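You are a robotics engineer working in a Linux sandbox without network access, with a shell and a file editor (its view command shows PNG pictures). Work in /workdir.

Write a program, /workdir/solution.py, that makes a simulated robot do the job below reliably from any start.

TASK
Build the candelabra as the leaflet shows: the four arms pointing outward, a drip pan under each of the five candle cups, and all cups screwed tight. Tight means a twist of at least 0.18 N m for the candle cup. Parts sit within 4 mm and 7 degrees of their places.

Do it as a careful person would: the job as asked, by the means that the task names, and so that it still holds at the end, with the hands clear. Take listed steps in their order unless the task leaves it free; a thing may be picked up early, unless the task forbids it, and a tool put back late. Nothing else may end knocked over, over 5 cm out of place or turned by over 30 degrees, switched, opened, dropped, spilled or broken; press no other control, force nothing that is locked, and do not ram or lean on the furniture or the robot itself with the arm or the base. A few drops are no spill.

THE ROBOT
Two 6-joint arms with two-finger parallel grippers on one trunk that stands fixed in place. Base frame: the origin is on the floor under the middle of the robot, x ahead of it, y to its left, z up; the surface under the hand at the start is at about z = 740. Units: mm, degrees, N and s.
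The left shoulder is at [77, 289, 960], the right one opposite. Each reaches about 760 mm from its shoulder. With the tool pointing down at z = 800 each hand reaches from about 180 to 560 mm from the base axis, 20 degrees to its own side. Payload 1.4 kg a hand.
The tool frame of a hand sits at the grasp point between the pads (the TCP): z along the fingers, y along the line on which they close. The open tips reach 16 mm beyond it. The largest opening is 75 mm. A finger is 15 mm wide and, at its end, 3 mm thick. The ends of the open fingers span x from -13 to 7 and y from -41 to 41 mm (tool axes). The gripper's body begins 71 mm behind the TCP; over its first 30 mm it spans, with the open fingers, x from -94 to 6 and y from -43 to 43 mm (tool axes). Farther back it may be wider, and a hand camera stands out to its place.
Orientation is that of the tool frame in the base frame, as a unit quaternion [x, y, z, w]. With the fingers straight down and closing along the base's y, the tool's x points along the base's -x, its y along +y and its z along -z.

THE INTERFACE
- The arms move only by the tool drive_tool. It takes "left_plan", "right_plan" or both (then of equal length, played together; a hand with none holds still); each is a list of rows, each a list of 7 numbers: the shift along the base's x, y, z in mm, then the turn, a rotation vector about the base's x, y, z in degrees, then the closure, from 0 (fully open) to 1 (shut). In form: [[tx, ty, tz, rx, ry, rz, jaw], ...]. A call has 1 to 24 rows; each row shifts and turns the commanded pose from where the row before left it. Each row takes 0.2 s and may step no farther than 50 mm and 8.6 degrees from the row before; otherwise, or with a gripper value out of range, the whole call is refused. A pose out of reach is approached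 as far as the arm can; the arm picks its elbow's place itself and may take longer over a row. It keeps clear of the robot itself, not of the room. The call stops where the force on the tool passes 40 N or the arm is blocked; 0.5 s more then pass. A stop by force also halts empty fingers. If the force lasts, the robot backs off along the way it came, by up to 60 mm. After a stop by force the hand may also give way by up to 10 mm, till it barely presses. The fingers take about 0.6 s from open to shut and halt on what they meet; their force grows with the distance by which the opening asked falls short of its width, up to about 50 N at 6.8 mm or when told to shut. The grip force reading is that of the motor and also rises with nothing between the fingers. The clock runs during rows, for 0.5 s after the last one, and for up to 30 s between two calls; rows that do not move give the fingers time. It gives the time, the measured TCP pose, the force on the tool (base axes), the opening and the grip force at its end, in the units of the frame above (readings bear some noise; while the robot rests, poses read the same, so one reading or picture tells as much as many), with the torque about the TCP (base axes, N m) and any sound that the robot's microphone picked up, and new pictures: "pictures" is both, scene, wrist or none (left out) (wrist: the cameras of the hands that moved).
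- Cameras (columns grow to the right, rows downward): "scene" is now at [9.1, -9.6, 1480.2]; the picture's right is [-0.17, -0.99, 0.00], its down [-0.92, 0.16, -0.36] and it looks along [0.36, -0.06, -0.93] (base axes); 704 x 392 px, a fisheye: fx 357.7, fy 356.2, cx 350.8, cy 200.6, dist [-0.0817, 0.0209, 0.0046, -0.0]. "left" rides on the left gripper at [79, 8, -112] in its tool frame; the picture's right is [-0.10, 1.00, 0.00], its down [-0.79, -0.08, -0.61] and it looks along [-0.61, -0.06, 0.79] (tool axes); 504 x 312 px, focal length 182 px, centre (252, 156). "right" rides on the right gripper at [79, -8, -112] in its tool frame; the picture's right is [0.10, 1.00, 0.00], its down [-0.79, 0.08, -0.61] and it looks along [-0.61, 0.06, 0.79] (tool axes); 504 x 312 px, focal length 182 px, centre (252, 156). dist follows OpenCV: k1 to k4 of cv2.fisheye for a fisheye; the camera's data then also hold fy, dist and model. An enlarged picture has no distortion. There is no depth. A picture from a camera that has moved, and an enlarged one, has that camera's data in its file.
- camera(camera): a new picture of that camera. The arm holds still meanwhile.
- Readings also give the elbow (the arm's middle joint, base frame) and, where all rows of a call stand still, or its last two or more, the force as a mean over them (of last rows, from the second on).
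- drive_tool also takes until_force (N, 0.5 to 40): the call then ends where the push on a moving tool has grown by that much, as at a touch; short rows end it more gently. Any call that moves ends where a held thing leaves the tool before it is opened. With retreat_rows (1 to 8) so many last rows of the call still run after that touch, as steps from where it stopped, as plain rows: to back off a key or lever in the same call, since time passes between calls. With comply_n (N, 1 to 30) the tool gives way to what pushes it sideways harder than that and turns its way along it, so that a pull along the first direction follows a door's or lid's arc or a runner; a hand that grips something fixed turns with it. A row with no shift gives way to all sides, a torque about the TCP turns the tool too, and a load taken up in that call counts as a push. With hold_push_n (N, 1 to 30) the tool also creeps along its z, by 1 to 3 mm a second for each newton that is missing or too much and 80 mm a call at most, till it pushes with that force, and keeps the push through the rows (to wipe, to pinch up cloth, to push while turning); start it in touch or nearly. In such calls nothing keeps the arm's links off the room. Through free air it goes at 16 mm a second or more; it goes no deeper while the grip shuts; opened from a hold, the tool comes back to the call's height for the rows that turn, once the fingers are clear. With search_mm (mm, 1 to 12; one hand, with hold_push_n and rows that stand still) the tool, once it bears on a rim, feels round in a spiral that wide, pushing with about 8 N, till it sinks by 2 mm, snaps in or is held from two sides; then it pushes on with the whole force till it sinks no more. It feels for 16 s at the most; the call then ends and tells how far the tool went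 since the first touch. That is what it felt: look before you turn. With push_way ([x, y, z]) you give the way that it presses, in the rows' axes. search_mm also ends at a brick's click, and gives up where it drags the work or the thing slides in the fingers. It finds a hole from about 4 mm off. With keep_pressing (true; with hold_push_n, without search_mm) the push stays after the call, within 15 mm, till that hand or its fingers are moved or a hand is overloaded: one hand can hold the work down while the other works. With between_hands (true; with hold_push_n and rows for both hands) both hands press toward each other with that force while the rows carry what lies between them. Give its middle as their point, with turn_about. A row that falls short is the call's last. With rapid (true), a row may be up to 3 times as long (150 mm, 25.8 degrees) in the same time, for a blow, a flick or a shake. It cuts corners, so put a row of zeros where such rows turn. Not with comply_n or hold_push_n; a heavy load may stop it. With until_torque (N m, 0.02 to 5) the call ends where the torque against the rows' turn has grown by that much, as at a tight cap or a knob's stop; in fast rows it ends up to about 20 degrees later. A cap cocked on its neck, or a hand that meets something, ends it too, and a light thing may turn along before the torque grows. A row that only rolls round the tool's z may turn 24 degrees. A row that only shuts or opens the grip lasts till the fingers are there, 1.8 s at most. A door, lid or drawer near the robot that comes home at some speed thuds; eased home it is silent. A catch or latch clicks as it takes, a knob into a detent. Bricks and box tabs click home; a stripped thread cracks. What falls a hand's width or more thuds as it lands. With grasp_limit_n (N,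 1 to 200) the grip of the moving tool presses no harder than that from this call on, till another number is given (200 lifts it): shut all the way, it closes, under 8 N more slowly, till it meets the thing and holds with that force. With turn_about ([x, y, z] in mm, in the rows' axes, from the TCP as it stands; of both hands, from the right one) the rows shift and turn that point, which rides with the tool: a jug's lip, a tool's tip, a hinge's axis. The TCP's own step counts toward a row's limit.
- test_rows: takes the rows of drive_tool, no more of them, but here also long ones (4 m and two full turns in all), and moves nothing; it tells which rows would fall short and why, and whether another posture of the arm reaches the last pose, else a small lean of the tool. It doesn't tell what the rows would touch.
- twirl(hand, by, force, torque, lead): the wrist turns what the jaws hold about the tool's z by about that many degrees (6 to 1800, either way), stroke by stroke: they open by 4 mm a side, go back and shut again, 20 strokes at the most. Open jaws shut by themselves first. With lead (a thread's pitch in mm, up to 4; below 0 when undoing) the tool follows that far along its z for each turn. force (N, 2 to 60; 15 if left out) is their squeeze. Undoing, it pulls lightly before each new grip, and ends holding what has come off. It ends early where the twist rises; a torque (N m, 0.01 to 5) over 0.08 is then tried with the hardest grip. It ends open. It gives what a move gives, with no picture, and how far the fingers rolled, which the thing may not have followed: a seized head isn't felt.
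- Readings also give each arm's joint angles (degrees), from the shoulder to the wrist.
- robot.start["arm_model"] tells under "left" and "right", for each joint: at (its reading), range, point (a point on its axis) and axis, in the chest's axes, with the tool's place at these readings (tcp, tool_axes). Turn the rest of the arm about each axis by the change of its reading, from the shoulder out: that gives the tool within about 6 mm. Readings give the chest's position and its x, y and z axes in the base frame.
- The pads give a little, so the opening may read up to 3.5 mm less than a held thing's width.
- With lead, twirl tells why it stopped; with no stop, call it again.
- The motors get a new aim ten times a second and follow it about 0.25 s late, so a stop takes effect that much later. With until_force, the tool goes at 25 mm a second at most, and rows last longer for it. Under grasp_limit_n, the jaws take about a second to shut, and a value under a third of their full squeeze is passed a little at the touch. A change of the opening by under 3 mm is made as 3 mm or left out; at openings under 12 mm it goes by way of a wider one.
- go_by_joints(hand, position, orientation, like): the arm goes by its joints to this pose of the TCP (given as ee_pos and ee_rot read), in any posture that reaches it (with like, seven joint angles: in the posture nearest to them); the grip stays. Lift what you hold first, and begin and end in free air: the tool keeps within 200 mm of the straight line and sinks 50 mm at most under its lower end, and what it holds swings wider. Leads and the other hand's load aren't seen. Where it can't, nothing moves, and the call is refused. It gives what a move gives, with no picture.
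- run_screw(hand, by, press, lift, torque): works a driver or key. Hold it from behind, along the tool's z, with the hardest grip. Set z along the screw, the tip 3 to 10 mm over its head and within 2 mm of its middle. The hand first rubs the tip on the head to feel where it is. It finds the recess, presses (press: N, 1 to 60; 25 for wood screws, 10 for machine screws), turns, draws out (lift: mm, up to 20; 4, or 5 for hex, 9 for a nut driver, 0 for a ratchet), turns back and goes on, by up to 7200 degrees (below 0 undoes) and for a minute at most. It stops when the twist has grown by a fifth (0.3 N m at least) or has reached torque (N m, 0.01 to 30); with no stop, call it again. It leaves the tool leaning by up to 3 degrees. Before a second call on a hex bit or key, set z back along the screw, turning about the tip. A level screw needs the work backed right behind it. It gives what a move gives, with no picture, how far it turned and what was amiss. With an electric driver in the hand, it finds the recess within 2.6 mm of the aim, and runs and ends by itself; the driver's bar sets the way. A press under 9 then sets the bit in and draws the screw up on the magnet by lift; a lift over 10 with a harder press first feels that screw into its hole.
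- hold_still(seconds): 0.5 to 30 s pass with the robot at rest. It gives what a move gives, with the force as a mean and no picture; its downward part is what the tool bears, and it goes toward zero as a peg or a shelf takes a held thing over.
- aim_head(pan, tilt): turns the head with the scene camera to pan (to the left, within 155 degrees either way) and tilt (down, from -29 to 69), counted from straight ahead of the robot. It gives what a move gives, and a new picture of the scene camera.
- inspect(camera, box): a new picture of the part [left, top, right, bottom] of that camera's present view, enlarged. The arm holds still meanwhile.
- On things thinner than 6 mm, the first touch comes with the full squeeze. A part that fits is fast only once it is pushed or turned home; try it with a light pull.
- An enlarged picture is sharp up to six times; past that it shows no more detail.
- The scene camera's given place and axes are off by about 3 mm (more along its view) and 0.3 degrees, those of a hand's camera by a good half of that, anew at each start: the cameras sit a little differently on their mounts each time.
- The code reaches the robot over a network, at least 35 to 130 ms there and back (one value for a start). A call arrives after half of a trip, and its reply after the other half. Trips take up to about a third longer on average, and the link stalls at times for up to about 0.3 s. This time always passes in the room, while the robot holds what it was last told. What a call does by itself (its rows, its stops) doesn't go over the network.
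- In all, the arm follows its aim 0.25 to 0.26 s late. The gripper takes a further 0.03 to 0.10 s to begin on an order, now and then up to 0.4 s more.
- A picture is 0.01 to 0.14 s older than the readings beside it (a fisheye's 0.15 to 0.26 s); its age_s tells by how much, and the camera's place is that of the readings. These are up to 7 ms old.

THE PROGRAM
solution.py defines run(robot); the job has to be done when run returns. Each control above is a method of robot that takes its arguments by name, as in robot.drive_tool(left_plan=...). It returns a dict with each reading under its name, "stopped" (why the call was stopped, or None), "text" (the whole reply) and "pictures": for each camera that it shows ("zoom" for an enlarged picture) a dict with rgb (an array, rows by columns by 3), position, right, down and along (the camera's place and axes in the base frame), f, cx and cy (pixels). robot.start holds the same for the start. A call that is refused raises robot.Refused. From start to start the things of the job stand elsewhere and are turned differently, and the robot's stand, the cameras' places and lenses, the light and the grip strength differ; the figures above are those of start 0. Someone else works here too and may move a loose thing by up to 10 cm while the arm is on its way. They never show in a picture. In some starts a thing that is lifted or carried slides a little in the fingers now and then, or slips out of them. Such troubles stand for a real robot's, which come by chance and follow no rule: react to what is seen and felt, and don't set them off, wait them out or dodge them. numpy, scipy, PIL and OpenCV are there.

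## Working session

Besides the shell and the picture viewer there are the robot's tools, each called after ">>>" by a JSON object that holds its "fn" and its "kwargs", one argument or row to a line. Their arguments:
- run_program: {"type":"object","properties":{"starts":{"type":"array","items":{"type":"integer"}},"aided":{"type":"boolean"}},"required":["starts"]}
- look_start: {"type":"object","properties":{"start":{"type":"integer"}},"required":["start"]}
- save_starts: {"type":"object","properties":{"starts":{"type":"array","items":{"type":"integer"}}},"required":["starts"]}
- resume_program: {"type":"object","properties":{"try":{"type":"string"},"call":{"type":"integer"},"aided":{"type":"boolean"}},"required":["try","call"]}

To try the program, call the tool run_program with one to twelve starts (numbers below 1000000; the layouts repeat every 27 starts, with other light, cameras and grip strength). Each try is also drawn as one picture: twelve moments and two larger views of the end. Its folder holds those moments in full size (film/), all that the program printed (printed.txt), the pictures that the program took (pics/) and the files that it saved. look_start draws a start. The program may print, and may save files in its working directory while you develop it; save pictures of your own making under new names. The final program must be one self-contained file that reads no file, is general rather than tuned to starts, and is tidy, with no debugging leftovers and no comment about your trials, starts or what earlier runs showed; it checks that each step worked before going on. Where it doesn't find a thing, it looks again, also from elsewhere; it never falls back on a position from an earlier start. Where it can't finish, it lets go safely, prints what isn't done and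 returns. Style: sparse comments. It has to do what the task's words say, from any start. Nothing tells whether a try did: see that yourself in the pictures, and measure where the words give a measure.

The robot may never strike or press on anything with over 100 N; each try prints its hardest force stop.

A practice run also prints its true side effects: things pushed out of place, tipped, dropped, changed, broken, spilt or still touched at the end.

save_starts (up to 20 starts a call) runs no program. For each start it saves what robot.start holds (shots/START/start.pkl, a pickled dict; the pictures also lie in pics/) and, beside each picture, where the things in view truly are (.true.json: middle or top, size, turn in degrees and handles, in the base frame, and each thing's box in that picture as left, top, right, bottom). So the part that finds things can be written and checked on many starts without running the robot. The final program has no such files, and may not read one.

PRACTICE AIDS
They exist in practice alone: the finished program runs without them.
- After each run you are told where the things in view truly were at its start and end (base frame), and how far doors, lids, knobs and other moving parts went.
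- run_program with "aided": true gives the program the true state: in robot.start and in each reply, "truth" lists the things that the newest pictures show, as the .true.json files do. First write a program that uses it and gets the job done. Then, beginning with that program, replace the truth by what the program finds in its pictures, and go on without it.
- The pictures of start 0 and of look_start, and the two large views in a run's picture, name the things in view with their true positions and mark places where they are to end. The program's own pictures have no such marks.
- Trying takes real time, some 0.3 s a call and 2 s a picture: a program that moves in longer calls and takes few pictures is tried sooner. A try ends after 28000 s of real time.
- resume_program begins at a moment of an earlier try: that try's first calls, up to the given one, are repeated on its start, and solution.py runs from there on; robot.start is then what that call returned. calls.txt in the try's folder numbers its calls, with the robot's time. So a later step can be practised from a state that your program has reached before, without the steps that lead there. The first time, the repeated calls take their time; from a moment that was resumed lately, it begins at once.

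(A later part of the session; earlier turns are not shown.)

View /tmp/m.png

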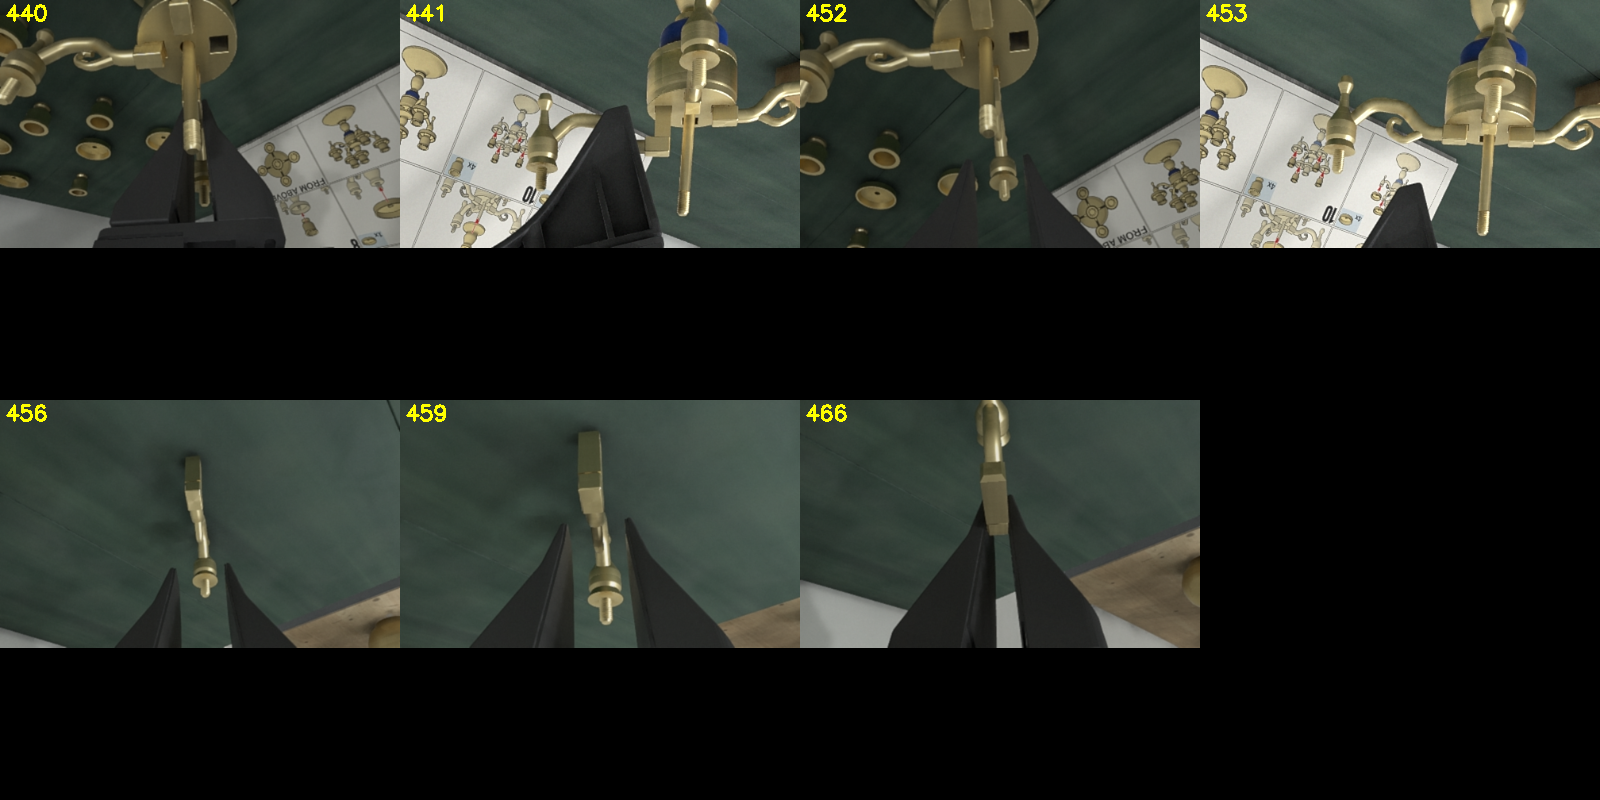

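```bash
cd /workdir/runs/041_start124; python3 -c "
import cv2
im=cv2.imread('pics/466_zoom.png'); cv2.imwrite('/tmp/m.png',cv2.resize(im,None,fx=2,fy=2))"; ls film; cat /workdir/dev/plans.py; sed -n 1,283p /workdir/dev/bench.py
```

```text
00_0s.png
01_28s.png
02_50s.png
03_76s.png
04_104s.png
05_129s.png
06_179s.png
07_227s.png
08_283s.png
09_353s.png
10_444s.png
11_540s.png


X, Y = np.eye(3)[:2]
# Where the pads take a part: x and z on it, how far the tips go past that, its width, the line they close on, and a cost.
GRIPS = {
    "foot": [(0, 112, 13, 5.6, Y, 0), (0, 135, 13, 5.6, Y, 3), (0, 160, 13, 5.6, Y, 8)],
    "stem": [(0, 18, 10, 30.4, Y, 0), (0, 22.5, 10, 45, UP, 4)], "bead": [(0, 11, 7, 35, Y, 0)],
    "hub": [(0, 15, 10, 46.3, Y, 0)], "neck": [(0, 16.5, 7, 22.2, Y, 0)],
    "pan": [(0, 12, 7.5, 48, Y, 0)], "cup": [(0, 25, 12, 29, Y, 0), (0, 16.5, 12, 33, UP, 8)],
    "arm": [(32, 15, 9, 7.2, Y, 0.5), (26, 18, 11, 7.2, Y, 0), (39, 14, 8, 7.2, Y, 1.5), (21, 23, 12, 7.2, Y, 0),
            (0, 17, 8, 8, X, 9), (44, 14, 8, 7.2, UP, 8), *((STUD, 33, 8, 16, rz(turn)[1], 8) for turn in range(0, 180, 30))],
}
LEANS = {"foot": 38, "stem": 40, "bead": 32, "hub": 22, "arm": 22, "neck": 20, "pan": 15, "cup": 12}
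TURNS = np.arange(0, 360, 10)
SPINS = np.array([pose(rz(turn), 0) for turn in TURNS])
ROD, CUP_REST = 180.0, 3.9

# A goal's ways are rows of poses that a part passes through, each beginning with its last.
Goal = namedtuple("Goal", "ways costs")
Choice = namedtuple("Choice", "cost index opening")
Plan = namedtuple("Plan", "cost hand tool width opening index", defaults=[None] * 5)


def aligned(t, axis):
    """The pose turned the least so that its z lies along the axis."""
    c = np.cross(t[:3, 2], axis)
    size = np.linalg.norm(c) + 1e-9
    return pose(rot(c / size * np.arctan2(size, t[:3, 2] @ axis)) @ t[:3, :3], t[:3, 3])


def swung(t, about, deg):
    return about @ pose(rz(deg), 0) @ inv(about) @ t


def standoff(t, height=62):
    return moved(t, height * (UP - 0.6 * t[..., :3, 2] * [1, 1, 0]))


def approach(tools):
    return np.stack([standoff(tools, height) for height in (0, 20, 40, 62)], -3)


def levelled(shape, r):
    """A part resting at the origin, upright if it nearly is so."""
    t = aligned(pose(r, 0), UP) if r[2, 2] > 0.9 else pose(r, 0)
    return moved(t, -np.r_[apply(t, shape.middle)[:2], apply(t, shape.p)[:, 2].min()])


def grasp_pose(contact, past, across, lean):
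    """The tool pose that closes along across, with the contact mid-pad and the tips that far below it."""
    c, s = np.cos(np.radians(lean)), np.sin(np.radians(lean))
    depth = (past - c - 4 * abs(s)) / (c + 0.35 * s)
    x = np.cross(UP, across) / np.linalg.norm(across[:2])
    r = np.array([x, across, np.cross(x, across)]).T @ ry(-lean)
    return pose(r, contact - r @ [1 - 0.35 * depth, 0, 15 - depth]) if depth > 2.5 else None


def grasps(thing):
    """Ways to take a thing, cheapest first: a cost, tool poses alike but for a turn about its axis, and a width."""
    t, cloud, found = thing.pose, thing.cloud, []
    standing = abs(t[2, 2]) > 0.8
    spins = t @ SPINS @ inv(t) if standing and thing.shape.round else np.eye(4)[None]
    for x, z, past, width, line, cost in GRIPS[thing.kind]:
        contact, lines = apply(t, np.array([x, 0, z])), [t[:3, :3] @ line]
        if thing.shape.round and not standing and line is Y:
            level = np.cross(t[:3, 2], UP) / np.linalg.norm(t[:2, 2])
            lines = [rot(t[:3, 2] * np.radians(roll)) @ level for roll in (0, -11, 11, -22, 22)]
        for across in (line for line in lines if abs(line[2]) < 0.6):
            deepest = (contact[2] - TABLE - 1.8 - abs(across[2]) * (width / 2 + 8)) / np.linalg.norm(across[:2])
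            depths = (past, 6.4, 4.5) if standing else {min(depth, deepest) for depth in (past, 6.4)}
            leans = np.r_[-15 if standing else -40:40:5, 40:56:2]
            for side, lean, depth in itertools.product((1, -1)[:1 + (len(spins) == 1)], leans, depths):
                tool = grasp_pose(contact, depth, side * across, lean)
                if tool is not None and hand_gap(tool, cloud, width, width) > -1.2:
                    awkward = abs(lean - LEANS[thing.kind]) / 6 if standing else abs(lean) / 20 + 10 * abs(across[2])
                    found.append((cost + awkward + np.interp(depth, [4.5, 6.4, past], [7, 3, 0]), spins @ tool, width))
    return sorted(found, key=lambda g: g[0])


def clearance(hand, at, points, narrow, wide, most=8):
    """How far the hand would be from the points and the table; only its tips may come close to that."""
    heights = hand_corners(at, wide)[:, 2] - TABLE
    tips, body = heights[:64].min(), heights[64:].min()
    return min(hand.gap(at, points, narrow, wide, most), 3 * tips - 1, tips + 4, body - 6)


def effort(hand, ways, spare=1.0):
    """How awkward the ways, each a row of tool poses, are for the joints; ways that failed count as such."""
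    q = hand.joints_for(ways)
    room = hand.chain.room(q).min(1)
    stretch = np.maximum(SWAYING + 10 - q[:, 0, 2], 0) + np.maximum(SWAYING - q[..., 2].min(1), 0)
    costs = 0.6 * np.maximum(14 - room, 0) + stretch / 4 + np.abs(q[:, 0, 5]) / 40
    for t in hand.spurned:
        near = np.linalg.norm(ways[:, 0, :2, 3] - t[:2, 3], axis=1) < 50
        costs += 4 * (near & ((ways[:, 0, :3, :3] * t[:3, :3]).sum((1, 2)) > 2.9))
    return np.where(room > 4 * spare, costs, np.inf)


def cheapest(hand, ways, costs, points, width, loaded, bound=np.inf, spare=1.0):
    """The way that best leaves room for the joints and the hand, and the opening for it; spare scales the least room."""
    best = Choice(bound, None, None)
    if np.min(costs) >= bound:
        return best
    costs = costs + effort(hand, ways, spare)
    for i in np.argsort(costs):
        if costs[i] >= best.cost:
            break
        for slack in (16, 10):
            gap = slack / 2
            for at in ways[i]:
                if gap > 1.5 * spare:
                    gap = min(gap, clearance(hand, at, points, width + slack * (not loaded), width + slack))
            if gap > 1.5 * spare and costs[i] + 48 / gap - 6 < best.cost:
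                best = Choice(costs[i] + 48 / gap - 6, i, width + slack)
            if gap >= 5:
                break
    return best


class Seat:
    """A part's place on another one; it begins to go on at the height entry."""

    def __init__(self, kind, parent, place, entry):
        self.kind, self.parent, self.place, self.entry = kind, parent, place, entry
        self.rest, self.thing, self.done = CUP_REST * (kind == "cup"), None, False

    @property
    def pose(self):
        return self.parent.pose @ self.place

    @property
    def mouth(self):
        return apply(self.pose, self.entry * UP)

    def take(self, thing, height):
        """Takes a thing to sit on the seat, that much above its place."""
        local = raised(self.place, height)
        if thing.shape.round:
            local[:3, :3] = aligned(inv(self.parent.pose) @ thing.pose, UP)[:3, :3]
        thing.sit(self.parent, local)
        thing.built, self.thing = True, thing

    def offset(self, thing):
        """How far the thing is beside and above the seat, and its tilt."""
        t = inv(self.pose) @ thing.pose
        return np.linalg.norm(t[:2, 3]), t[2, 3], np.degrees(np.arccos(min(t[2, 2], 1)))

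    def goal(self):
        ways, costs = [], []
        for turn in [0] if self.kind == "arm" else TURNS:
            t = self.pose @ pose(rz(turn), 0)
            # A part on the rod may slide the last of its way; a cup gets its first turn.
            for drop in np.arange(0, np.clip(self.entry - 30, 1, 65), 8):
                ways.append([raised(t, h) for h in np.linspace(drop, self.entry + 30, 4)]
                            + [raised(swung(t, t, deg), h) for deg, h in ((-25, 0), (-50, 0), (-50, 36)) if self.kind == "cup"])
                # The hub's sockets lie best on the diagonals.
                costs.append(drop / 8 + (self.kind == "hub") * abs(bearing(t[:3, 0]) % 90 - 45) / 6)
        return Goal(np.array(ways), np.array(costs))


AREA = np.array([(x, y, TABLE) for x in (180, 470, 800) for y in (-760, 0, 760)])
PLATFORM = np.mgrid[110:161:50, -415:416:18, 865:894:28].reshape(3, -1).T.astype(float)
HEIGHTS = TABLE + np.array([0, 90, 130, 180, 230, 270, 310, 350])
# Where an idle hand may watch from: bearing, distance and height from the site, and how far it points past it.
POSTS = [(100, 260, 245, 27), (70, 260, 245, 35), (105, 310, 295, 27), (70, 310, 295, 40), (125, 310, 295, 15)]
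Route = namedtuple("Route", "lack readings poses gaps", defaults=[None] * 3)


class Failed(Exception):
    pass


def placed(things):
    return [(t.shape, t.pose) for t in things]


def walls(table):
    """Points over the table's far edge, and over its side edges up to the robot."""
    corners = cv2.boxPoints(cv2.minAreaRect(table[:, :2].astype(np.float32)))
    corners[np.argsort(corners[:, 0])[:2], 0] = 100
    edges = sorted(zip(corners, np.roll(corners, 1, 0)), key=lambda e: e[0][0] + e[1][0])[1:]
    return np.array([(*p, z) for a, b in edges for p in np.linspace(a, b, 36) for z in np.arange(TABLE, TABLE + 330, 35)])


class Space:
    """Tells how far a hand and its load would be from the points and the table."""

    def __init__(self, hand, points):
        self.load = apply(hand.held.local, hand.held.shape.cloud) if hand.held else None
        if hand.held and hand.droop:
            self.load = np.vstack([self.load, self.load + hand.droop * UP])
        self.hand, self.points, self.tree = hand, points, cKDTree(points)

    def gap(self, at, narrow, wide, most=26):
        least = clearance(self.hand, at, self.points, narrow, wide, most)
        if self.load is None:
            return least
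        load = apply(at, self.load)
        return min(least, load[:, 2].min() - TABLE, self.tree.query(load, distance_upper_bound=most)[0].min())


class Bench:
    """The robot and what it knows of the table."""

    def __init__(self, robot):
        self.robot, self.belief, self.things = robot, Belief(), []
        self.hands = [Hand(robot, self.belief, side) for side in ("left", "right")]
        self.head = Body(self.belief, None, camera_pose(robot.start["pictures"]["scene"]), spread(0, 0))
        self.scene = Camera(robot, self.belief, "scene", self.head, np.eye(4), spread([2.5, 2.5, 4], 0.3))
        self.table, self.leaflet, self.fixtures, self.site = None, None, PLATFORM, np.array([345, 0, TABLE])
        self.foot, self.spare = None, 1.0

    def other(self, hand):
        return self.hands[hand is self.hands[0]]

    def loose(self, *kinds):
        return [t for t in self.things if not t.parent and t.kind in (kinds or GRIPS)]

    def rack_under(self, points):
        return next((rack for rack in self.loose("rack") if over_rack(rack.pose, points).any()), None)

    def inside(self, p):
        """How far a point is within the table's edge."""
        return cv2.pointPolygonTest(self.table[:, :2].astype(np.float32), (float(p[0]), float(p[1])), True)

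    def blind(self, points, view):
        return np.any([h.covers(points, view.at[:3, 3], h.camera is view.camera) for h in self.hands], 0)

    def picture(self, camera, points, margin):
        view = camera.view(points, margin)
        view.blind = self.blind
        return view

    def relative(self, body, other, pivot):
        h = body.twist(pivot) - other.twist(pivot)
        return h, h @ self.belief.cov @ h.T

    def match(self, view, body, group, others=(), prior=None, least=0.5):
        """Lays a body's shapes over a picture; a good fit corrects it and the camera."""
        view.at, pivot = view.camera.pose, body.centre
        h, cov = self.relative(body, view.camera, pivot)
        prior = 1.5 * cov + spread(0.4, 0.4) if prior is None else prior
        fit = locate(view, group, pivot, prior, others)
        fit.good = fit.quality > least and fit.support > 4 and fit.x @ np.linalg.solve(prior, fit.x) < 30
        if fit.good:
            sharp = np.linalg.inv(fit.cov)
            info = sharp - np.linalg.inv(prior)
            # Errors of the shape and of the edges do not average out, least of all in depth.
            trust = 1 / (1 + np.trace(info[:3, :3]) * (0.1 ** 2 + (0.3 / view.scale(pivot)) ** 2) / 2)
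            depth = np.r_[pivot - view.at[:3, 3], 0, 0, 0] * 0.2 / max(shape.radius for shape, _ in group)
            damp = trust * np.linalg.inv(np.eye(6) + trust * info @ np.outer(depth, depth))
            self.belief.update(h, damp @ info, damp @ sharp @ fit.x)
        return fit

    def see(self, view, thing, prior=None, least=0.5):
        return self.match(view, thing, placed([thing]), placed(t for t in self.things if t is not thing), prior, least).good

    def work(self):
        return [t for t in self.things if t.built]

    def see_work(self, view):
        work = self.work()
        return self.match(view, self.foot, placed(work), placed(t for t in self.things if t not in work)).good

    def shake(self):
        """Allows for the work having been jogged."""
        self.foot.loosen(spread([0.6, 0.6, 0], [0, 0, 1.5]))
        for arm in (t for t in self.work() if t.kind == "arm"):
            arm.sit(arm.parent, arm.local)

    def find_work(self, view):
        """Finds anew how the work is turned."""
        if any(t.kind == "arm" for t in self.work()):
            doubt, start = spread([4, 4, 0.5], [0.2, 0.2, 4]), self.foot.local
            turns = [pose(rz(turn), 0) for turn in range(-30, 31, 6)]
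            groups = [[(shape, start @ turn @ inv(start) @ t) for shape, t in placed(self.work())] for turn in turns]
            fits = [locate(view, group, self.foot.centre, doubt, (), 1) for group in groups]
            fit, turn = max(zip(fits, turns), key=lambda pair: pair[0].quality)
            if fit.quality > 0.45:
                self.foot.put(None, aligned(fit.move @ start @ turn, UP), doubt)
                self.see_work(view)

    def look(self, camera, thing, margin=10):
        return self.see(self.picture(camera, thing.cloud, margin), thing)

    def better_pose(self, view, thing, tries):
        """Of the tries, each a pose and a doubt, one that fits the picture clearly better than the first."""
        shape, others = thing.shape, placed(t for t in self.things if t is not thing)
        view.at = view.camera.pose
        fits = [locate(view, [(shape, t)], apply(t, shape.middle), doubt, others, 1) for t, doubt in tries]
        ranks = np.array([fit.quality * min(1, fit.support / 15) for fit in fits])
        best = np.argmax(ranks)
        return (fits[best].move @ tries[best][0], tries[best][1]) if ranks[best] > max(0.55, ranks[0] + 0.04) else None

    def rematch(self, view, thing):
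        """Tries the other ways in which a loose thing may rest about its place."""
        by_rack = any(np.linalg.norm(rack.cloud - thing.centre, axis=1).min() < 35 for rack in self.loose("rack"))
        tries = [(pose(rz(turn), [*thing.centre[:2], z]) @ rest, doubt + spread([4, 4, 1], 0))
                 for kind, rest, doubt, turns in USUAL + ODD if kind == thing.kind
                 for turn in turns for z in (TABLE, TABLE + RACK_TOP)[:1 + by_rack]]
        if better := self.better_pose(view, thing, [(thing.pose, PROPPED), *tries]):
            thing.put(None, *better)

    def calibrate(self, hand):
        """Finds how the hand's camera sits from its view of the fingers."""
        group = [(finger(s), hand.pose @ pose(np.eye(3), [0, s * hand.width / 2, 0])) for s in (1, -1)]
        view = hand.camera.view(np.vstack([apply(t, shape.cloud) for shape, t in group]), 2)
        self.match(view, hand, group, least=0.4)

    def furnish(self, table, leaflet):
        self.table, self.leaflet, self.fixtures = table, leaflet, np.vstack([PLATFORM, leaflet, walls(table)])
        for hand in self.hands:
            hand.chain.wall = max(400, (hand.sign * table[:, 1]).max())

    def take_stock(self, view):
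        """Checks the known things against a large picture, and adds or moves them to fit it."""
        finder = Finder(view)
        if self.table is None:
            self.furnish(*finder.furniture())
        finder.prepare(self.table, self.leaflet)
        self.find_work(view)
        unseen = [t for t in self.things if not t.parent and not self.see(view, t)]
        gone = [t for t in unseen if finder.gone(t.shape, t.pose)]
        found = finder.search([(t.kind, t.pose) for t in self.things if t not in unseen])
        for kind, t, doubt, _ in sorted(found, key=lambda s: -s.rank):
            vague = doubt + spread([30, 30, 0], 0)
            alike = [u for u in unseen if u.kind == kind]
            lacking = sum(u.kind == kind for u in self.things) < COUNTS[kind]
            if lacking and not any(np.linalg.norm(u.pose[:3, 3] - t[:3, 3]) < 30 for u in alike):
                thing = Thing(self.belief, kind, t, vague)
                self.things.append(thing)
            elif alike:
                thing = min(alike, key=lambda u: np.linalg.norm(u.pose[:3, 3] - t[:3, 3]) - 100 * (u in gone))
                unseen.remove(thing)
                thing.put(None, pose(thing.pose[:3, :3], t[:3, 3]) if thing.built else t, vague)
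            else:
                continue
            if not self.see(view, thing, doubt, 0.35):
                thing.put(None, thing.local, doubt)
        self.things = [t for t in self.things if t.built or t not in unseen or t not in gone]

    def survey(self):
        for hand in sorted(self.hands, key=lambda h: np.linalg.norm(h.pose[:2, 3] - self.site[:2])):
            self.retire(hand, hand.home)
        self.head.local = camera_pose(self.robot.aim_head(pan=0, tilt=60)["pictures"]["scene"])
        self.take_stock(self.scene.panorama(AREA, 4))

    def retire(self, hand, post):
        if gap_between(hand.pose, post)[0] > 20:
            other = self.other(hand)
            points = np.vstack([self.obstacles(), other.bulk(other.pose)])
            self.run_along(hand, self.route(hand, post, points, OPEN), OPEN)

    def park(self, hand, busy=(), focus=None):
        """Sends an idle hand to a post clear of the other hand's poses, with a view of the focus past the first of them."""
        def merit(post):
            score = 0.15 * (gap_between(hand.pose, post)[0] < 20) - np.linalg.norm(post[:3, 3] - self.site) / 700
            if focus is None:
                return score
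            eye, back = (post @ hand.camera.local)[:3, 3], inv(busy[0])
            hidden = np.any([crossed(hand_planes(20, 45), apply(back, focus), apply(back, eye), 3),
                             *(t.hides(focus, eye) for t in self.work())], 0)
            sideways = abs(busy[0][:3, 1] @ (focus[0] - eye)) / np.linalg.norm(focus[0] - eye)
            return score + (1 - hidden.mean()) * (1 + sideways)

        clear, other = [], self.other(hand)
        for turn, away, height, past in POSTS:
            post = pose(tool_rot(hand.sign * (turn + past - 180), 47), self.site + rz(hand.sign * turn) @ [away, 0, height])
            if hand.chain.room(hand.joints_for(post)) > 5 and hand.gap(post, self.fixtures) > 5:
                points = hand.bulk(post)
                clear += [post] * all(other.gap(at, points) > 5 for at in [other.pose, *busy])
        self.retire(hand, max(clear, key=merit, default=hand.home))

    def obstacles(self, *skip):
        return np.vstack([self.fixtures, *(t.cloud for t in self.things if t not in skip)])

    def low_courses(self, hand, goal):
        """Joints to pass so that a load stays low, and rises only beside the site and well within the table's edge."""
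        start, bend = hand.pose, min(SWAYING + 3, hand.joints_for(goal)[2])
        spots = [self.site + radius * way for radius in (135, 175, 215) for way in SPINS[::2, :3, 0]]
        spots.sort(key=lambda p: np.hypot(*(p - start[:3, 3])[:2]) + 2 * np.hypot(*(p - goal[:3, 3])[:2])
                   - 4 * min(self.inside(p), 240))
        low = start[2, 3] + 20
        for spot, top in itertools.product(spots, goal[2, 3] + np.array([4, 30, 65])):
            column = hand.joints_for(np.array([pose(goal[:3, :3], [*spot[:2], z]) for z in np.linspace(low, top, 4)]))
            if hand.chain.room(column).min() > 3 and column[:, 2].min() > bend:
                yield [*hand.lifted(start, low), *column, *hand.lifted(goal, top)[::-1]]

    def courses(self, hand, goal):
        """Joints to pass on the way to the goal, the lowest ways first."""
        ends = hand.pose, goal
        if hand.held and goal[2, 3] > hand.pose[2, 3] + 60:
            yield from itertools.islice(self.low_courses(hand, goal), 30)
        outward = [rz(bearing(t[:3, 3] - self.site - 30 * t[:3, 2]))[:, 0] for t in ends]
        for (inward, aside), height in itertools.product([(0, 0), (0.12, 0), (0, 45), (0.25, 0)], HEIGHTS):
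            up, down = (hand.lifted(t, height, inward, aside * out) for t, out in zip(ends, outward))
            yield [*up, *down[::-1]]

    def route(self, hand, goal, points, opening):
        """The lowest clear way to the goal, or else the one that lacks the least room."""
        if not hand.reaches(goal):
            raise Failed("a pose was out of reach")
        end = hand.chain.solve(hand.reading_for(goal))
        start, space, best = hand.pose, Space(hand, points), Route(np.inf)
        widths = sorted([hand.width, opening or hand.width])
        first, last = space.gap(start, hand.width, hand.width), space.gap(goal, *widths)
        for course in self.courses(hand, goal):
            stops = [hand.q, *course, end]
            way = [q for a, b in zip(stops, stops[1:])
                   for q in np.linspace(a, b, int(np.linalg.norm((b - a) / [4.5, 4.5, 5, 8, 8, 8])) + 2)[1:]]
            readings, poses, gaps, lack = [hand.chain.forward(q)[0] for q in way], [], [first], 0
            for i, (q, reading) in enumerate(zip(way, readings)):
                at = shifted(hand.error_basis(q) @ hand.error, reading[:3, 3]) @ reading
                wanted = min(25, first - 3 + 0.15 * gap_between(at, start)[0], last - 3 + 0.15 * gap_between(at, goal)[0])
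                poses.append(at)
                gaps.append(space.gap(at, *(widths if i >= len(way) // 3 else [hand.width] * 2)))
                lack = max(lack, wanted - gaps[-1])
                if lack >= best.lack:
                    break
            best = min(best, Route(lack, readings, poses, np.array(gaps)), key=lambda route: route.lack)
            if lack <= 2:
                break
        return best

    def run_along(self, hand, route, opening):
        """Follows a route, the slower the less room there is."""
        pace = np.interp(ndimage.minimum_filter1d(route.gaps, 4)[1:], [8, 25], [0.2, 1])
        if hand.follow(route.readings, 45 * pace, 8.4 * pace, opening):
            raise Failed("a move was stopped")

    def travel(self, hand, goal, opening=None, onward=()):
        """Goes to the goal, with the other hand clear of the way and of the poses that follow."""
        hand.goal = goal
        route = self.route(hand, goal, self.obstacles(hand.held), opening)
        if route.lack > 10 and route.gaps.min() < 5:
            raise Failed("no way was clear")
        self.park(self.other(hand), [*route.poses, *onward])
        self.run_along(hand, route, opening)
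        if not hand.settle(goal, 3, 1.5):
            raise Failed("a hand did not get to its place")
```

View /tmp/m.png

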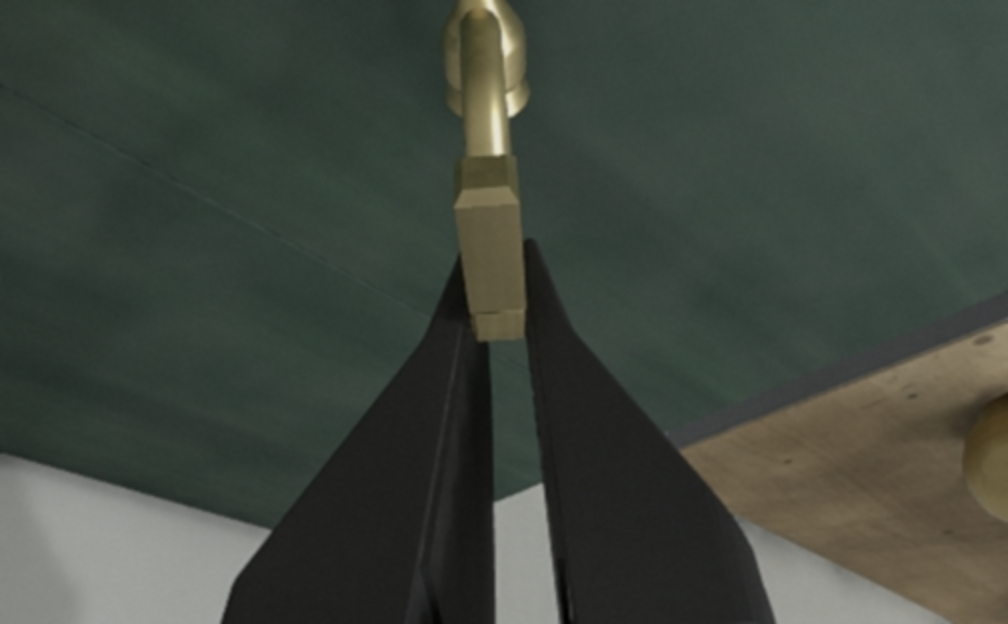

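```bash
cd /workdir/dev; sed -n '/def site_cost/,/def watch/p' job.py; cat hand.py
```

```text
    def site_cost(self, site):
        """Weighs the reach to the far cups against the parts that would have to be moved."""
        reach = max(np.linalg.norm(site[:2] + [54, 54 * h.sign] - h.chain.point[0, :2]) for h in self.hands)
        moves = sum({"rack": 100, "arm": 3}.get(t.kind, 1.2) for t in self.in_the_way(site))
        cramped = max(0, 200 - np.linalg.norm(self.fixtures - site - 100 * UP, axis=1).min()) / 10
        brink = max(0, 68 - self.inside(site)) + max(0, 130 - self.inside(site)) / 35
        return moves + cramped + brink + (max(0, reach - 420) / 32) ** 2 + abs(site[1]) / 80

    def stretch(self, points):
        """How far the points are from where a hand works best."""
        reach = np.min([np.linalg.norm(points[..., :2] - h.chain.point[0, :2], axis=-1) for h in self.hands], 0)
        return np.maximum(np.abs(reach - 350) - 60, 0)

    def free_spots(self, thing, r, away=None):
        """A goal of places, well away from everything else, for the thing to rest that way up."""
        grid = np.mgrid[230:660:20, -520:521:20, TABLE:TABLE + 1].reshape(3, -1).T
        rest = levelled(thing.shape, r)
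        radius = np.linalg.norm(apply(rest, thing.shape.cloud)[:, :2], axis=1).max()
        free = cKDTree(self.obstacles(thing)[:, :2]).query(grid[:, :2])[0] - radius
        inside = np.array([self.inside(p) for p in grid]) - radius
        fine = (free > 22) & (inside > 25)
        for shift in radius * SPINS[::6, :3, 0]:
            fine &= ~self.intrudes(grid + 1.3 * shift, "pan", self.site)
        if away:
            fine &= np.linalg.norm(grid - away.centre, axis=1) > 190
        carry = np.linalg.norm(grid - thing.centre, axis=1)
        costs = 150 / np.clip([free, inside], 1, 70).min(0) + self.stretch(grid) / 25 + carry / 150
        best = []
        for i in np.flatnonzero(fine)[np.argsort(costs[fine])]:
            if len(best) < 24 and all(np.linalg.norm(grid[i] - grid[k]) > 50 for k in best):
                best.append(i)
        if not best:
            raise Failed("the table had no free spot")
        ways = [[moved(spin @ rest, grid[i] + h * UP) for h in (0, 25, 55)] for i in best for spin in SPINS]
        return Goal(np.array(ways), np.repeat(costs[best], len(SPINS)))

    def clear_away(self, things, away=None):
        """Moves the first of the things that can be taken to a free spot."""
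        for thing in things:
            goal = self.free_spots(thing, thing.pose[:3, :3], away)
            plan = self.plan(thing, [goal])[0]
            if plan.hand:
                self.pick(thing, plan)
                self.put_down(plan.hand, goal)
                return True
        return False

    def pushes(self, thing):
        """Ways to push a thing to where it has more room: a cost, where the fingertips start, and their stroke."""
        cloud, tree, found = thing.cloud - thing.centre * [1, 1, 0], cKDTree(self.obstacles(thing)[:, :2]), []
        tall = cloud[:, 2].max() - TABLE
        gap = min(tree.query(thing.cloud[:, :2])[0].min(), 8) - 2
        for way, side in SPINS[::3, :3, :2].transpose(0, 2, 1):
            gaps = [tree.query((thing.cloud + s * way)[:, :2])[0].min() for s in np.linspace(0, SHOVE, 8)]
            end = thing.centre + SHOVE * way
            if min(gaps) > gap and self.inside(end) > thing.shape.radius + 15:
                cost = (self.stretch(end) - min(gaps[-1], 80) + max(0, 170 - np.linalg.norm(end - self.site))) / 5
                for offset in (0, -0.4 * thing.shape.radius, 0.4 * thing.shape.radius):
                    back = 12 + tall - (cloud[np.abs(cloud @ side - offset) < 16] @ way).min()
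                    found.append((cost + abs(offset) / 4, thing.centre + offset * side - back * way, (SHOVE + 8 + tall) * way))
        return sorted(found, key=lambda push: push[0])

    def shove(self, thing):
        """Pushes a thing along the table with the fingertips."""
        tips = np.array([pose(tool_rot(heading, lean), 0) for heading in TURNS[::2] for lean in (0, 15, 30, 45)])
        tips[:, :3, 3] = [[0, 0, TABLE + 3 - hand_corners(t, 0)[:, 2].min()] - 15 * t[:3, 2] * [1, 1, 0] for t in tips]
        best, others, centre = Plan(np.inf), self.obstacles(thing), thing.centre
        for (cost, start, stroke), hand in itertools.product(self.pushes(thing), self.hands):
            down = approach(moved(tips, start * [1, 1, 0]))
            ways = np.concatenate([down[:, ::-1], moved(down[:, :1], stroke / 2), moved(down, stroke)], 1)
            choice = cheapest(hand, ways, np.full(len(ways), cost), others, 0, False, best.cost, self.spare)
            if choice.opening:
                best = Plan(choice.cost, hand, ways[choice.index], opening=choice.opening)
        if best.hand:
            self.travel(best.hand, best.tool[0], best.opening, best.tool)
            self.sight_loose(best.hand, thing)
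            way = moved(best.tool, (thing.centre - centre) * [1, 1, 0])
            best.hand.move(*way[1:4], mm=8)
            best.hand.settle(way[3], 1.5)
            best.hand.move(way[5], mm=5, until_force=12)
            best.hand.move(standoff(best.hand.pose))
            thing.put(None, moved(thing.pose, way[5, :3, 3] - way[3, :3, 3]), LYING)
            self.survey()
        return best.hand

    def make_room(self, thing):
        """Moves a neighbour away from a thing that cannot be taken, or pushes the thing; failing that, less room has to do."""
        away = {t: np.linalg.norm(t.centre - thing.centre) for t in self.loose() if t is not thing and not t.built}
        near = sorted((t for t in away if away[t] < (150 if self.spare == 1 else 240)), key=away.get)
        fallen = thing.pose[2, 2] < 0.9
        if not (fallen and self.shove(thing) or self.clear_away(near, thing) or not fallen and self.shove(thing)):
            self.spare = 0.1
            raise Failed(f"the {thing.kind} could not be taken")

    def bring_foot(self):
        """Clears the site and slides the foot there by its rod; once it bears the hub, it stays where it is."""
        foot = self.foot
        if any(t.kind == "hub" for t in self.work()):
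            self.site = foot.pose[:3, 3].copy()
        while things := [t for t in self.in_the_way(self.site) if t.kind != "rack"]:
            if not self.clear_away(things):
                self.make_room(things[0])
        if np.linalg.norm(foot.pose[:3, 3] - self.site) > 18:
            ways = [[pose(rz(turn) @ foot.pose[:3, :3], self.site + h * UP) for h in (0, 50)] for turn in TURNS]
            goal = Goal(np.array(ways), np.abs(wrapped(TURNS)) / 30)
            plan = self.plan(foot, [goal])[0]
            if not plan.hand:
                raise Failed("the foot could not be reached")
            hand = plan.hand
            self.take(foot, plan)
            start, end = hand.pose, self.ending(hand, goal)[0]
            turn = wrapped(bearing(end[:3, 0]) - bearing(foot.pose[:3, 0]))
            way = [moved(swung(start, foot.pose, s * turn), s * (self.site - foot.pose[:3, 3]) * [1, 1, 0] + 5 * UP)
                   for s in np.linspace(0, 1, 8)]
            hand.tare()
            hand.move(*way, raised(way[-1], -5), mm=8)
            hand.relax()
            self.stand(hand, 30)
            if np.linalg.norm(foot.pose[:3, 3] - self.site) > 25:
                raise Failed("the foot did not get to the site")
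        self.site = foot.pose[:3, 3].copy()

    def stopovers(self, thing, r, goal, bound):
        """Free spots for a thing that way up, weighed by how well it could go on from there to the goal."""
        spots, others = self.free_spots(thing, r), self.obstacles(thing)
        onward, first = np.full(len(spots.costs), np.inf), spots.ways[0, 0]
        with supposed(thing, first):
            families = grasps(thing)
        for hand, (cost, tools, width) in itertools.product(self.hands, families):
            grip = inv(first) @ tools[0]
            end = cheapest(hand, goal.ways @ grip, cost + goal.costs, others, width, True, bound)
            if end.opening:
                onward = np.minimum(onward, end.cost + effort(hand, approach(spots.ways[:, 0] @ grip)))
        if thing.shape.round and first[2, 2] > 0.9:
            onward = onward.reshape(-1, len(SPINS)).min(1).repeat(len(SPINS))
        return spots.ways[np.isfinite(onward)], (spots.costs + onward)[np.isfinite(onward)]

    def relay(self, thing, goal, ups, bound):
        """Sets a thing down, one of these ways up, so that it can be taken for the goal at less than that cost."""
        ways, costs = map(np.concatenate, zip(*(self.stopovers(thing, r, goal, bound) for r in ups)))
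        for _ in range(12):
            plan = self.plan(thing, [Goal(ways, costs)])[0] if len(ways) else Plan(np.inf)
            if not plan.hand:
                break
            spot = ways[plan.index, 0]
            mm, deg = np.array([gap_between(way[0], spot) for way in ways]).T
            with supposed(thing, spot):
                onward = self.plan(thing, [goal])[0].cost
            if onward < bound:
                self.pick(thing, plan)
                self.put_down(plan.hand, Goal(ways[(mm < 25) & (deg < 15)], costs[(mm < 25) & (deg < 15)]))
                return True
            ways, costs = ways[mm > 45], costs[mm > 45]
        return False

    def prepare(self, thing, goal, cost):
        """Moves a thing to where it is easier to take for the goal; a fallen one may first have to be stood up."""
        up, r = np.eye(3), thing.pose[:3, :3]
        if self.relay(thing, goal, [up] if r[2, 2] > 0.9 else [up, r], min(AWKWARD, cost - 5)):
            return True
        side = r if r[2, 2] > -0.8 else resting(thing.kind, [0, 1, 0])[:3, :3]
        return r[2, 2] < 0.9 and cost > 1.5 * AWKWARD and self.relay(thing, self.free_spots(thing, up), [side], 2 * AWKWARD)

    def choose(self, seats):
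        """The part, seat and grasp to go on with, so that the other parts stay easy to take and to fit."""
        for _ in range(7):
            things, goals = self.find(seats[0].kind), [seat.goal() for seat in seats]
            plans = [self.plan(thing, goals) for thing in things]
            costs = np.array([[plan.cost for plan in row] for row in plans])
            clear = [not self.intrudes(thing.cloud, "arm", self.site).any() for thing in things]
            i, k = min(zip(*linear_sum_assignment(np.minimum(costs, 60))), key=lambda pair: (clear[pair[0]], costs[pair]))
            if costs[i, k] < AWKWARD or not self.prepare(things[i], goals[k], costs[i, k]):
                if plans[i][k].hand:
                    return things[i], seats[k], plans[i][k]
                self.make_room(things[i])
        raise Failed(f"no grasp served for a {seats[0].kind}")

    def sight(self, camera, seat, thing=None):
        """Looks at a seat, and in the same picture at a thing by it."""
        view = self.picture(camera, np.vstack([seat.mouth, seat.mouth - 25 * UP, *([thing.cloud] if thing else [])]), 25)
        near = [t for t in self.work() if t is not thing and np.linalg.norm(t.cloud - seat.mouth, axis=1).min() < 22]
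        seen = not thing or self.see(view, thing, least=0.56)
        return any([self.see(view, t, least=0.56) for t in sorted(near, key=lambda t: -t.centre[2])]) and seen

    def measure(self, hand, seat, thing, doubt):
        """Where a thing is by its seat, as seen from two sides; None if it is not seen."""
        self.jog(thing, doubt)
        seen = [self.sight(h.camera, seat, thing) for h in (hand, self.other(hand))]
        if not all(seen):
            seen.append(self.sight(self.scene, seat, thing))
        return seat.offset(thing) if any(seen) else None

    def watch(self, hand, seat, busy):


OPEN = 75.0
# With less bend in its elbow than this, an arm sways for a while after a move.
SWAYING = 44.0


def hull_planes(corners, count=12):
    planes = np.unique(np.round(ConvexHull(corners).equations, 4), axis=0)
    return planes[np.arange(count) % len(planes)]


def hand_pieces():
    """Convex pieces of the hand in tool axes: their corners, and the finger that each rides on."""
    pieces = []
    for side in (1, -1):
        for pair in ((0, 1), (1, 3), (3, 4), (4, 7)):
            pieces.append(([(x, side * y, z) for z, a, b, i, o in FINGER[list(pair)] for x in (a, b) for y in (i, o)], side))
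    for x, y, z in [((-94, 6), 44, (-66, -92)), ((-94, -14), 31, (-92, -115)), ((-76, -13), 31, (-115, -200)),
                    ((-15, 79), 10, (-116, -136)), ((63, 95), 24, (-95, -130)), ((-100, 10), 50, (-200, -300))]:
        pieces.append((list(itertools.product(x, (-y, y), z)), 0))
    return np.array([p for p, _ in pieces], float), np.array([side for _, side in pieces])


CORNERS, RIDES = hand_pieces()
PLANES = np.array([hull_planes(c) for c in CORNERS])


def hand_planes(narrow, wide):
    """The pieces' faces, with the fingers swept between two openings."""
    planes = PLANES.copy()
    slide = planes[..., 1] * RIDES[:, None] / 2
    planes[..., 3] -= np.maximum(slide * narrow, slide * wide)
    return planes


def hand_gaps(points, narrow, wide):
    """Roughly how far points in tool axes are from the hand, with more allowed for away from the tips."""
    planes = hand_planes(narrow, wide)
    return (planes[..., :3] @ points.T + planes[..., 3:]).max(1).min(0) + 0.03 * np.minimum(points[:, 2], 0)


def hand_gap(at, points, narrow, wide, most=8):
    points = apply(inv(at), points)
    near = (np.abs(points - [-2, 0, -142]) < np.array([104, max(56, wide / 2 + 28), 160]) + most).all(1)
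    return hand_gaps(points[near], narrow, wide).min(initial=most)


def hand_shell():
    """Points round the open hand, where the other one must not come."""
    grid = np.mgrid[-160:160:18, -126:127:18, -300:70:18].reshape(3, -1).T
    return grid[np.abs(hand_gaps(grid, 0, OPEN) - 22) < 14]


SHELL = hand_shell()


def hand_corners(at, width):
    return apply(at, (CORNERS + RIDES[:, None, None] * [0, width / 2, 0]).reshape(-1, 3))


def crossed(planes, points, eye, margin):
    """Which rays from the points to the eye pass through one of the convex pieces."""
    a = planes[..., :3] @ points.T + planes[..., 3:] - margin
    b = (planes[..., :3] @ eye + planes[..., 3] - margin)[..., None]
    t = a / np.where(a == b, 1e-9, a - b)
    enter = np.where(a > 0, np.where(b > 0, 2, t), 0).max(1)
    leave = np.where((a <= 0) & (b > 0), t, 1).min(1)
    return (enter < leave).any(0)


def row_between(a, b):
    return np.r_[b[:3, 3] - a[:3, 3], np.degrees(rotvec(b[:3, :3] @ a[:3, :3].T))]


def gap_between(a, b):
    return np.linalg.norm(row_between(a, b).reshape(2, 3), axis=1)


def moved(t, shift):
    t = t.copy()
    t[..., :3, 3] += shift
    return t


def raised(t, dz):
    return moved(t, dz * UP)


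class Hand(Body):
    """An arm whose true pose is its reading plus joint offsets, sag and a passing rest."""

    REST = spread(1.2, 0.35)
    JITTER = spread(0.3, 0.12)

    def __init__(self, robot, belief, side):
        self.robot, self.side, self.sign = robot, side, 1 if side == "left" else -1
        self.chain = Chain(robot.start["arm_model"][side], np.array(robot.start["chest position"]))
        self.error, self.strain, self.opening = np.zeros(21), np.zeros(3), OPEN
        self.held, self.grasped, self.pinch, self.found, self.droop = None, 0, None, None, 0
        self.belief, self.parent, self.middle = belief, None, np.zeros(3)
        self.goal, self.spurned = np.eye(4), []
        self.slot = belief.add(self, block_diag(np.eye(6) * 1.8 ** 2, np.eye(6), np.eye(3) * 9, self.REST))
        self.rest = slice(self.slot.stop - 6, self.slot.stop)
        self.take(robot.start)
        self.tare()
        self.home = pose(tool_rot(18 * self.sign, 45), [240, 352 * self.sign, TABLE + 410])
        mount = inv(self.read) @ camera_pose(robot.start["pictures"][side])
        self.camera = Camera(robot, belief, side, self, mount, spread([1.9, 1.2, 2.1], 0.2))

    def take(self, reply):
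        side = self.side
        self.read = pose(Rot.from_quat(reply[side + "_ee_rot"]).as_matrix(), reply[side + "_ee_pos"])
        self.q = np.array(reply[side + "_joint angles"])[JOINTS]
        self.width = reply[side + "_gripper_width"]
        self.force, self.torque = np.array(reply[side + "_ft_force"]), np.array(reply[side + "_torque"])
        self.basis = self.error_basis(self.q)
        self.correct(0)

    @property
    def gripping(self):
        """Whether what the fingers took is still between them."""
        return self.width > self.grasped / 2

    def error_basis(self, q):
        t, points, axes = self.chain.forward(q)
        jac = np.radians(np.vstack([np.cross(axes, t[:3, 3] - points).T, axes.T]))
        load = np.cross(axes, apply(t, np.array([-35, 0, -110])) - points)[:, 2] / 300
        return np.hstack([jac, jac * load, np.eye(6)[:, :3], np.eye(6)])

    def correct(self, x):
        self.error = self.error + x
        self.local = shifted(self.basis @ self.error, self.read[:3, 3]) @ self.read
        self.offsets = self.error[:6]

    def twist(self, pivot):
        h = np.zeros((6, len(self.belief.cov)))
        h[:, self.slot] = lever(np.eye(3), self.local[:3, 3], pivot) @ self.basis
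        return h

    def reading_for(self, goal):
        q, x = self.joints_for(goal), self.basis @ self.error
        for _ in range(4):
            x = x if np.isnan(q).any() else self.error_basis(q) @ self.error
            reading = pose(rot(-x[3:]) @ goal[:3, :3], goal[:3, 3] - x[:3])
            q = self.chain.solve(reading)
        return reading

    def joints_for(self, goals):
        """Nearly the joint readings that put the hand at the goals."""
        return self.chain.solve(goals) - self.offsets

    def reaches(self, goal):
        return self.chain.room(self.chain.solve(self.reading_for(goal))) > -4

    def gap(self, at, points, narrow=0, wide=OPEN, most=8):
        """How far the hand at a pose, with its wrist, would be from the points."""
        wrist = np.linalg.norm(points - self.chain.motor(at), axis=1).min(initial=np.inf) - 44
        return min(wrist, hand_gap(at, points, narrow, wide, most))

    def bulk(self, at):
        """Points round the hand at a pose and round its arm."""
        joints = self.chain.limb(self.joints_for(at))
        line = np.linspace(joints[:2], joints[1:], 8).reshape(-1, 1, 3)
        return np.vstack([apply(at, SHELL), *(line + 75 * np.vstack([np.eye(3), -np.eye(3)]))])

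    def lifted(self, t, height, inward=0, aside=np.zeros(3)):
        """Joints for the way from a pose aside and up to a height, drawn in toward the shoulder as far as it takes."""
        way, toward = [], (self.chain.point[0] - t[:3, 3]) * [1, 1, 0]
        for z in [t[2, 3] + 5] * bool(aside.any()) + list(np.arange(height, t[2, 3] + 5, -45)[::-1]):
            shares = inward * (z == height) + np.arange(0, 0.4, 0.03)
            q = self.joints_for(np.array([moved(t, aside + share * toward + (z - t[2, 3]) * UP) for share in shares]))
            q = q[self.chain.room(q) > 3]
            way += [*q[q[:, 2] > SWAYING + 3], *q][:1]
        return way

    def covers(self, points, eye, own):
        back = inv(self.pose)
        planes = hand_planes(self.width, self.width)
        return crossed(planes[:9] if own else planes, apply(back, points), apply(back, eye), 0.6 if own else 3)

    def note(self, reply):
        before = self.read
        self.take(reply)
        mm, deg = gap_between(before, self.read)
        keep = np.exp(-(mm / 200) ** 2 - (deg / 45) ** 2)
        self.correct(np.r_[np.zeros(15), self.error[15:] * (keep - 1)])
        self.belief.fade(self.rest, keep, (1 - keep ** 2) * self.REST + min(1, mm / 10 + deg / 2) * self.JITTER)
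        return reply

    def play(self, rows, **options):
        """Plays rows, each with an opening if it has seven numbers; tells whether they were cut short."""
        for i in range(0, len(rows), 24):
            plan, before = [], self.read[:3, 3]
            for row in rows[i:i + 24]:
                self.opening = row[6] if len(row) > 6 else self.opening
                plan.append([*map(float, row[:6]), float(np.clip(1 - self.opening / OPEN, 0, 1))])
            reply = self.note(self.robot.drive_tool(**{self.side + "_plan": plan}, **options))
            if reply["stopped"] or "out of reach" in reply["text"] or "leant on" in reply["text"]:
                self.strain = self.slack = np.zeros(3)
                return True
            if self.q[2] < SWAYING and i + 24 >= len(rows):
                self.note(self.robot.hold_still(seconds=1 + (SWAYING - self.q[2]) / 8))
            self.strain = self.strain + np.sum(plan, 0)[:3] + before - self.read[:3, 3]
        return False

    def follow(self, readings, mm, deg, opening=None, **options):
        """Steps from the present reading through the given ones, so a steady sag is made up for."""
        rows, stops = [], np.array([self.read, *readings])
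        elbow = np.nan_to_num(self.chain.solve(stops)[:, 2], nan=15)
        bends = np.abs(np.diff(np.minimum(elbow, SWAYING + 8)))
        for i, (a, b, bend, *most) in enumerate(zip(stops, readings, bends, mm + 0 * bends, deg + 0 * bends)):
            count = int(np.ceil(max(*gap_between(a, b) / most, bend / 1.5, 0.01)))
            rows += [np.r_[row_between(a, b) / count, opening if opening and i >= len(readings) // 3 else self.opening]] * count
        return self.play(rows, **options)

    def move(self, *goals, mm=12, deg=4, **options):
        return self.follow([self.reading_for(goal) for goal in goals], mm, deg, **options)

    def settle(self, goal, mm, deg=0.7, point=np.zeros(3)):
        """Corrects the pose till the point, in tool axes, is that near its place."""
        strain = self.strain
        for _ in range(4):
            near = np.linalg.norm((apply(goal, point) - apply(self.pose, point)) * [1, 1, 0.6]) < mm
            if near and gap_between(self.pose, goal)[1] < deg or np.linalg.norm(self.strain - strain) > 5:
                break
            if self.move(goal, mm=8):
                break
        return gap_between(self.pose, goal)[0] < mm + 3

    def tare(self):
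        self.slack, self.weight = self.strain, self.force[2]

    def bears(self, push):
        """Whether the load has come to rest on something since the tare."""
        lag = self.slack - self.strain
        return lag[2] > 4 + push or lag[2] > 1.5 and (self.force[2] - self.weight > push or np.linalg.norm(lag[:2]) > 3.5)

    def relax(self):
        """Takes back the part of the command that only pressed."""
        self.move(moved(self.pose, self.slack - self.strain - UP))

    def lower(self, goal, push=3.5, circles=()):
        """Goes down to the goal or till the load rests; there it may rub in circles of these radii to let it sink."""
        circles, halted = list(circles), np.inf
        while self.gripping and (left := self.pose[2, 3] - goal[2, 3]) > 0.7:
            if 14 < left < halted - 6:
                self.move(raised(goal, 7), mm=5, until_force=push + 6)
                self.slack, halted = self.strain, self.pose[2, 3] - goal[2, 3]
                continue
            # A push bends the arm aside, so each step steers back to the line.
            back = 0.6 * row_between(self.pose, raised(goal, left))
            if not self.bears(push):
                rows = [back - min(1.7, left + 0.3) * np.eye(6)[2]]
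            elif circles:
                path = circles.pop(0) * np.minimum(1, 2.5 * np.sin(np.linspace(0, np.pi, 17))) * np.exp(0.8j * np.arange(17))
                rows = [back, *([step.real, step.imag, -0.03, 0, 0, 0] for step in np.diff(path))]
            else:
                return self.relax()
            if self.play(rows):
                break

    def grip(self, opening, **options):
        return self.play([np.r_[np.zeros(6), opening]] * 2, **options)
```

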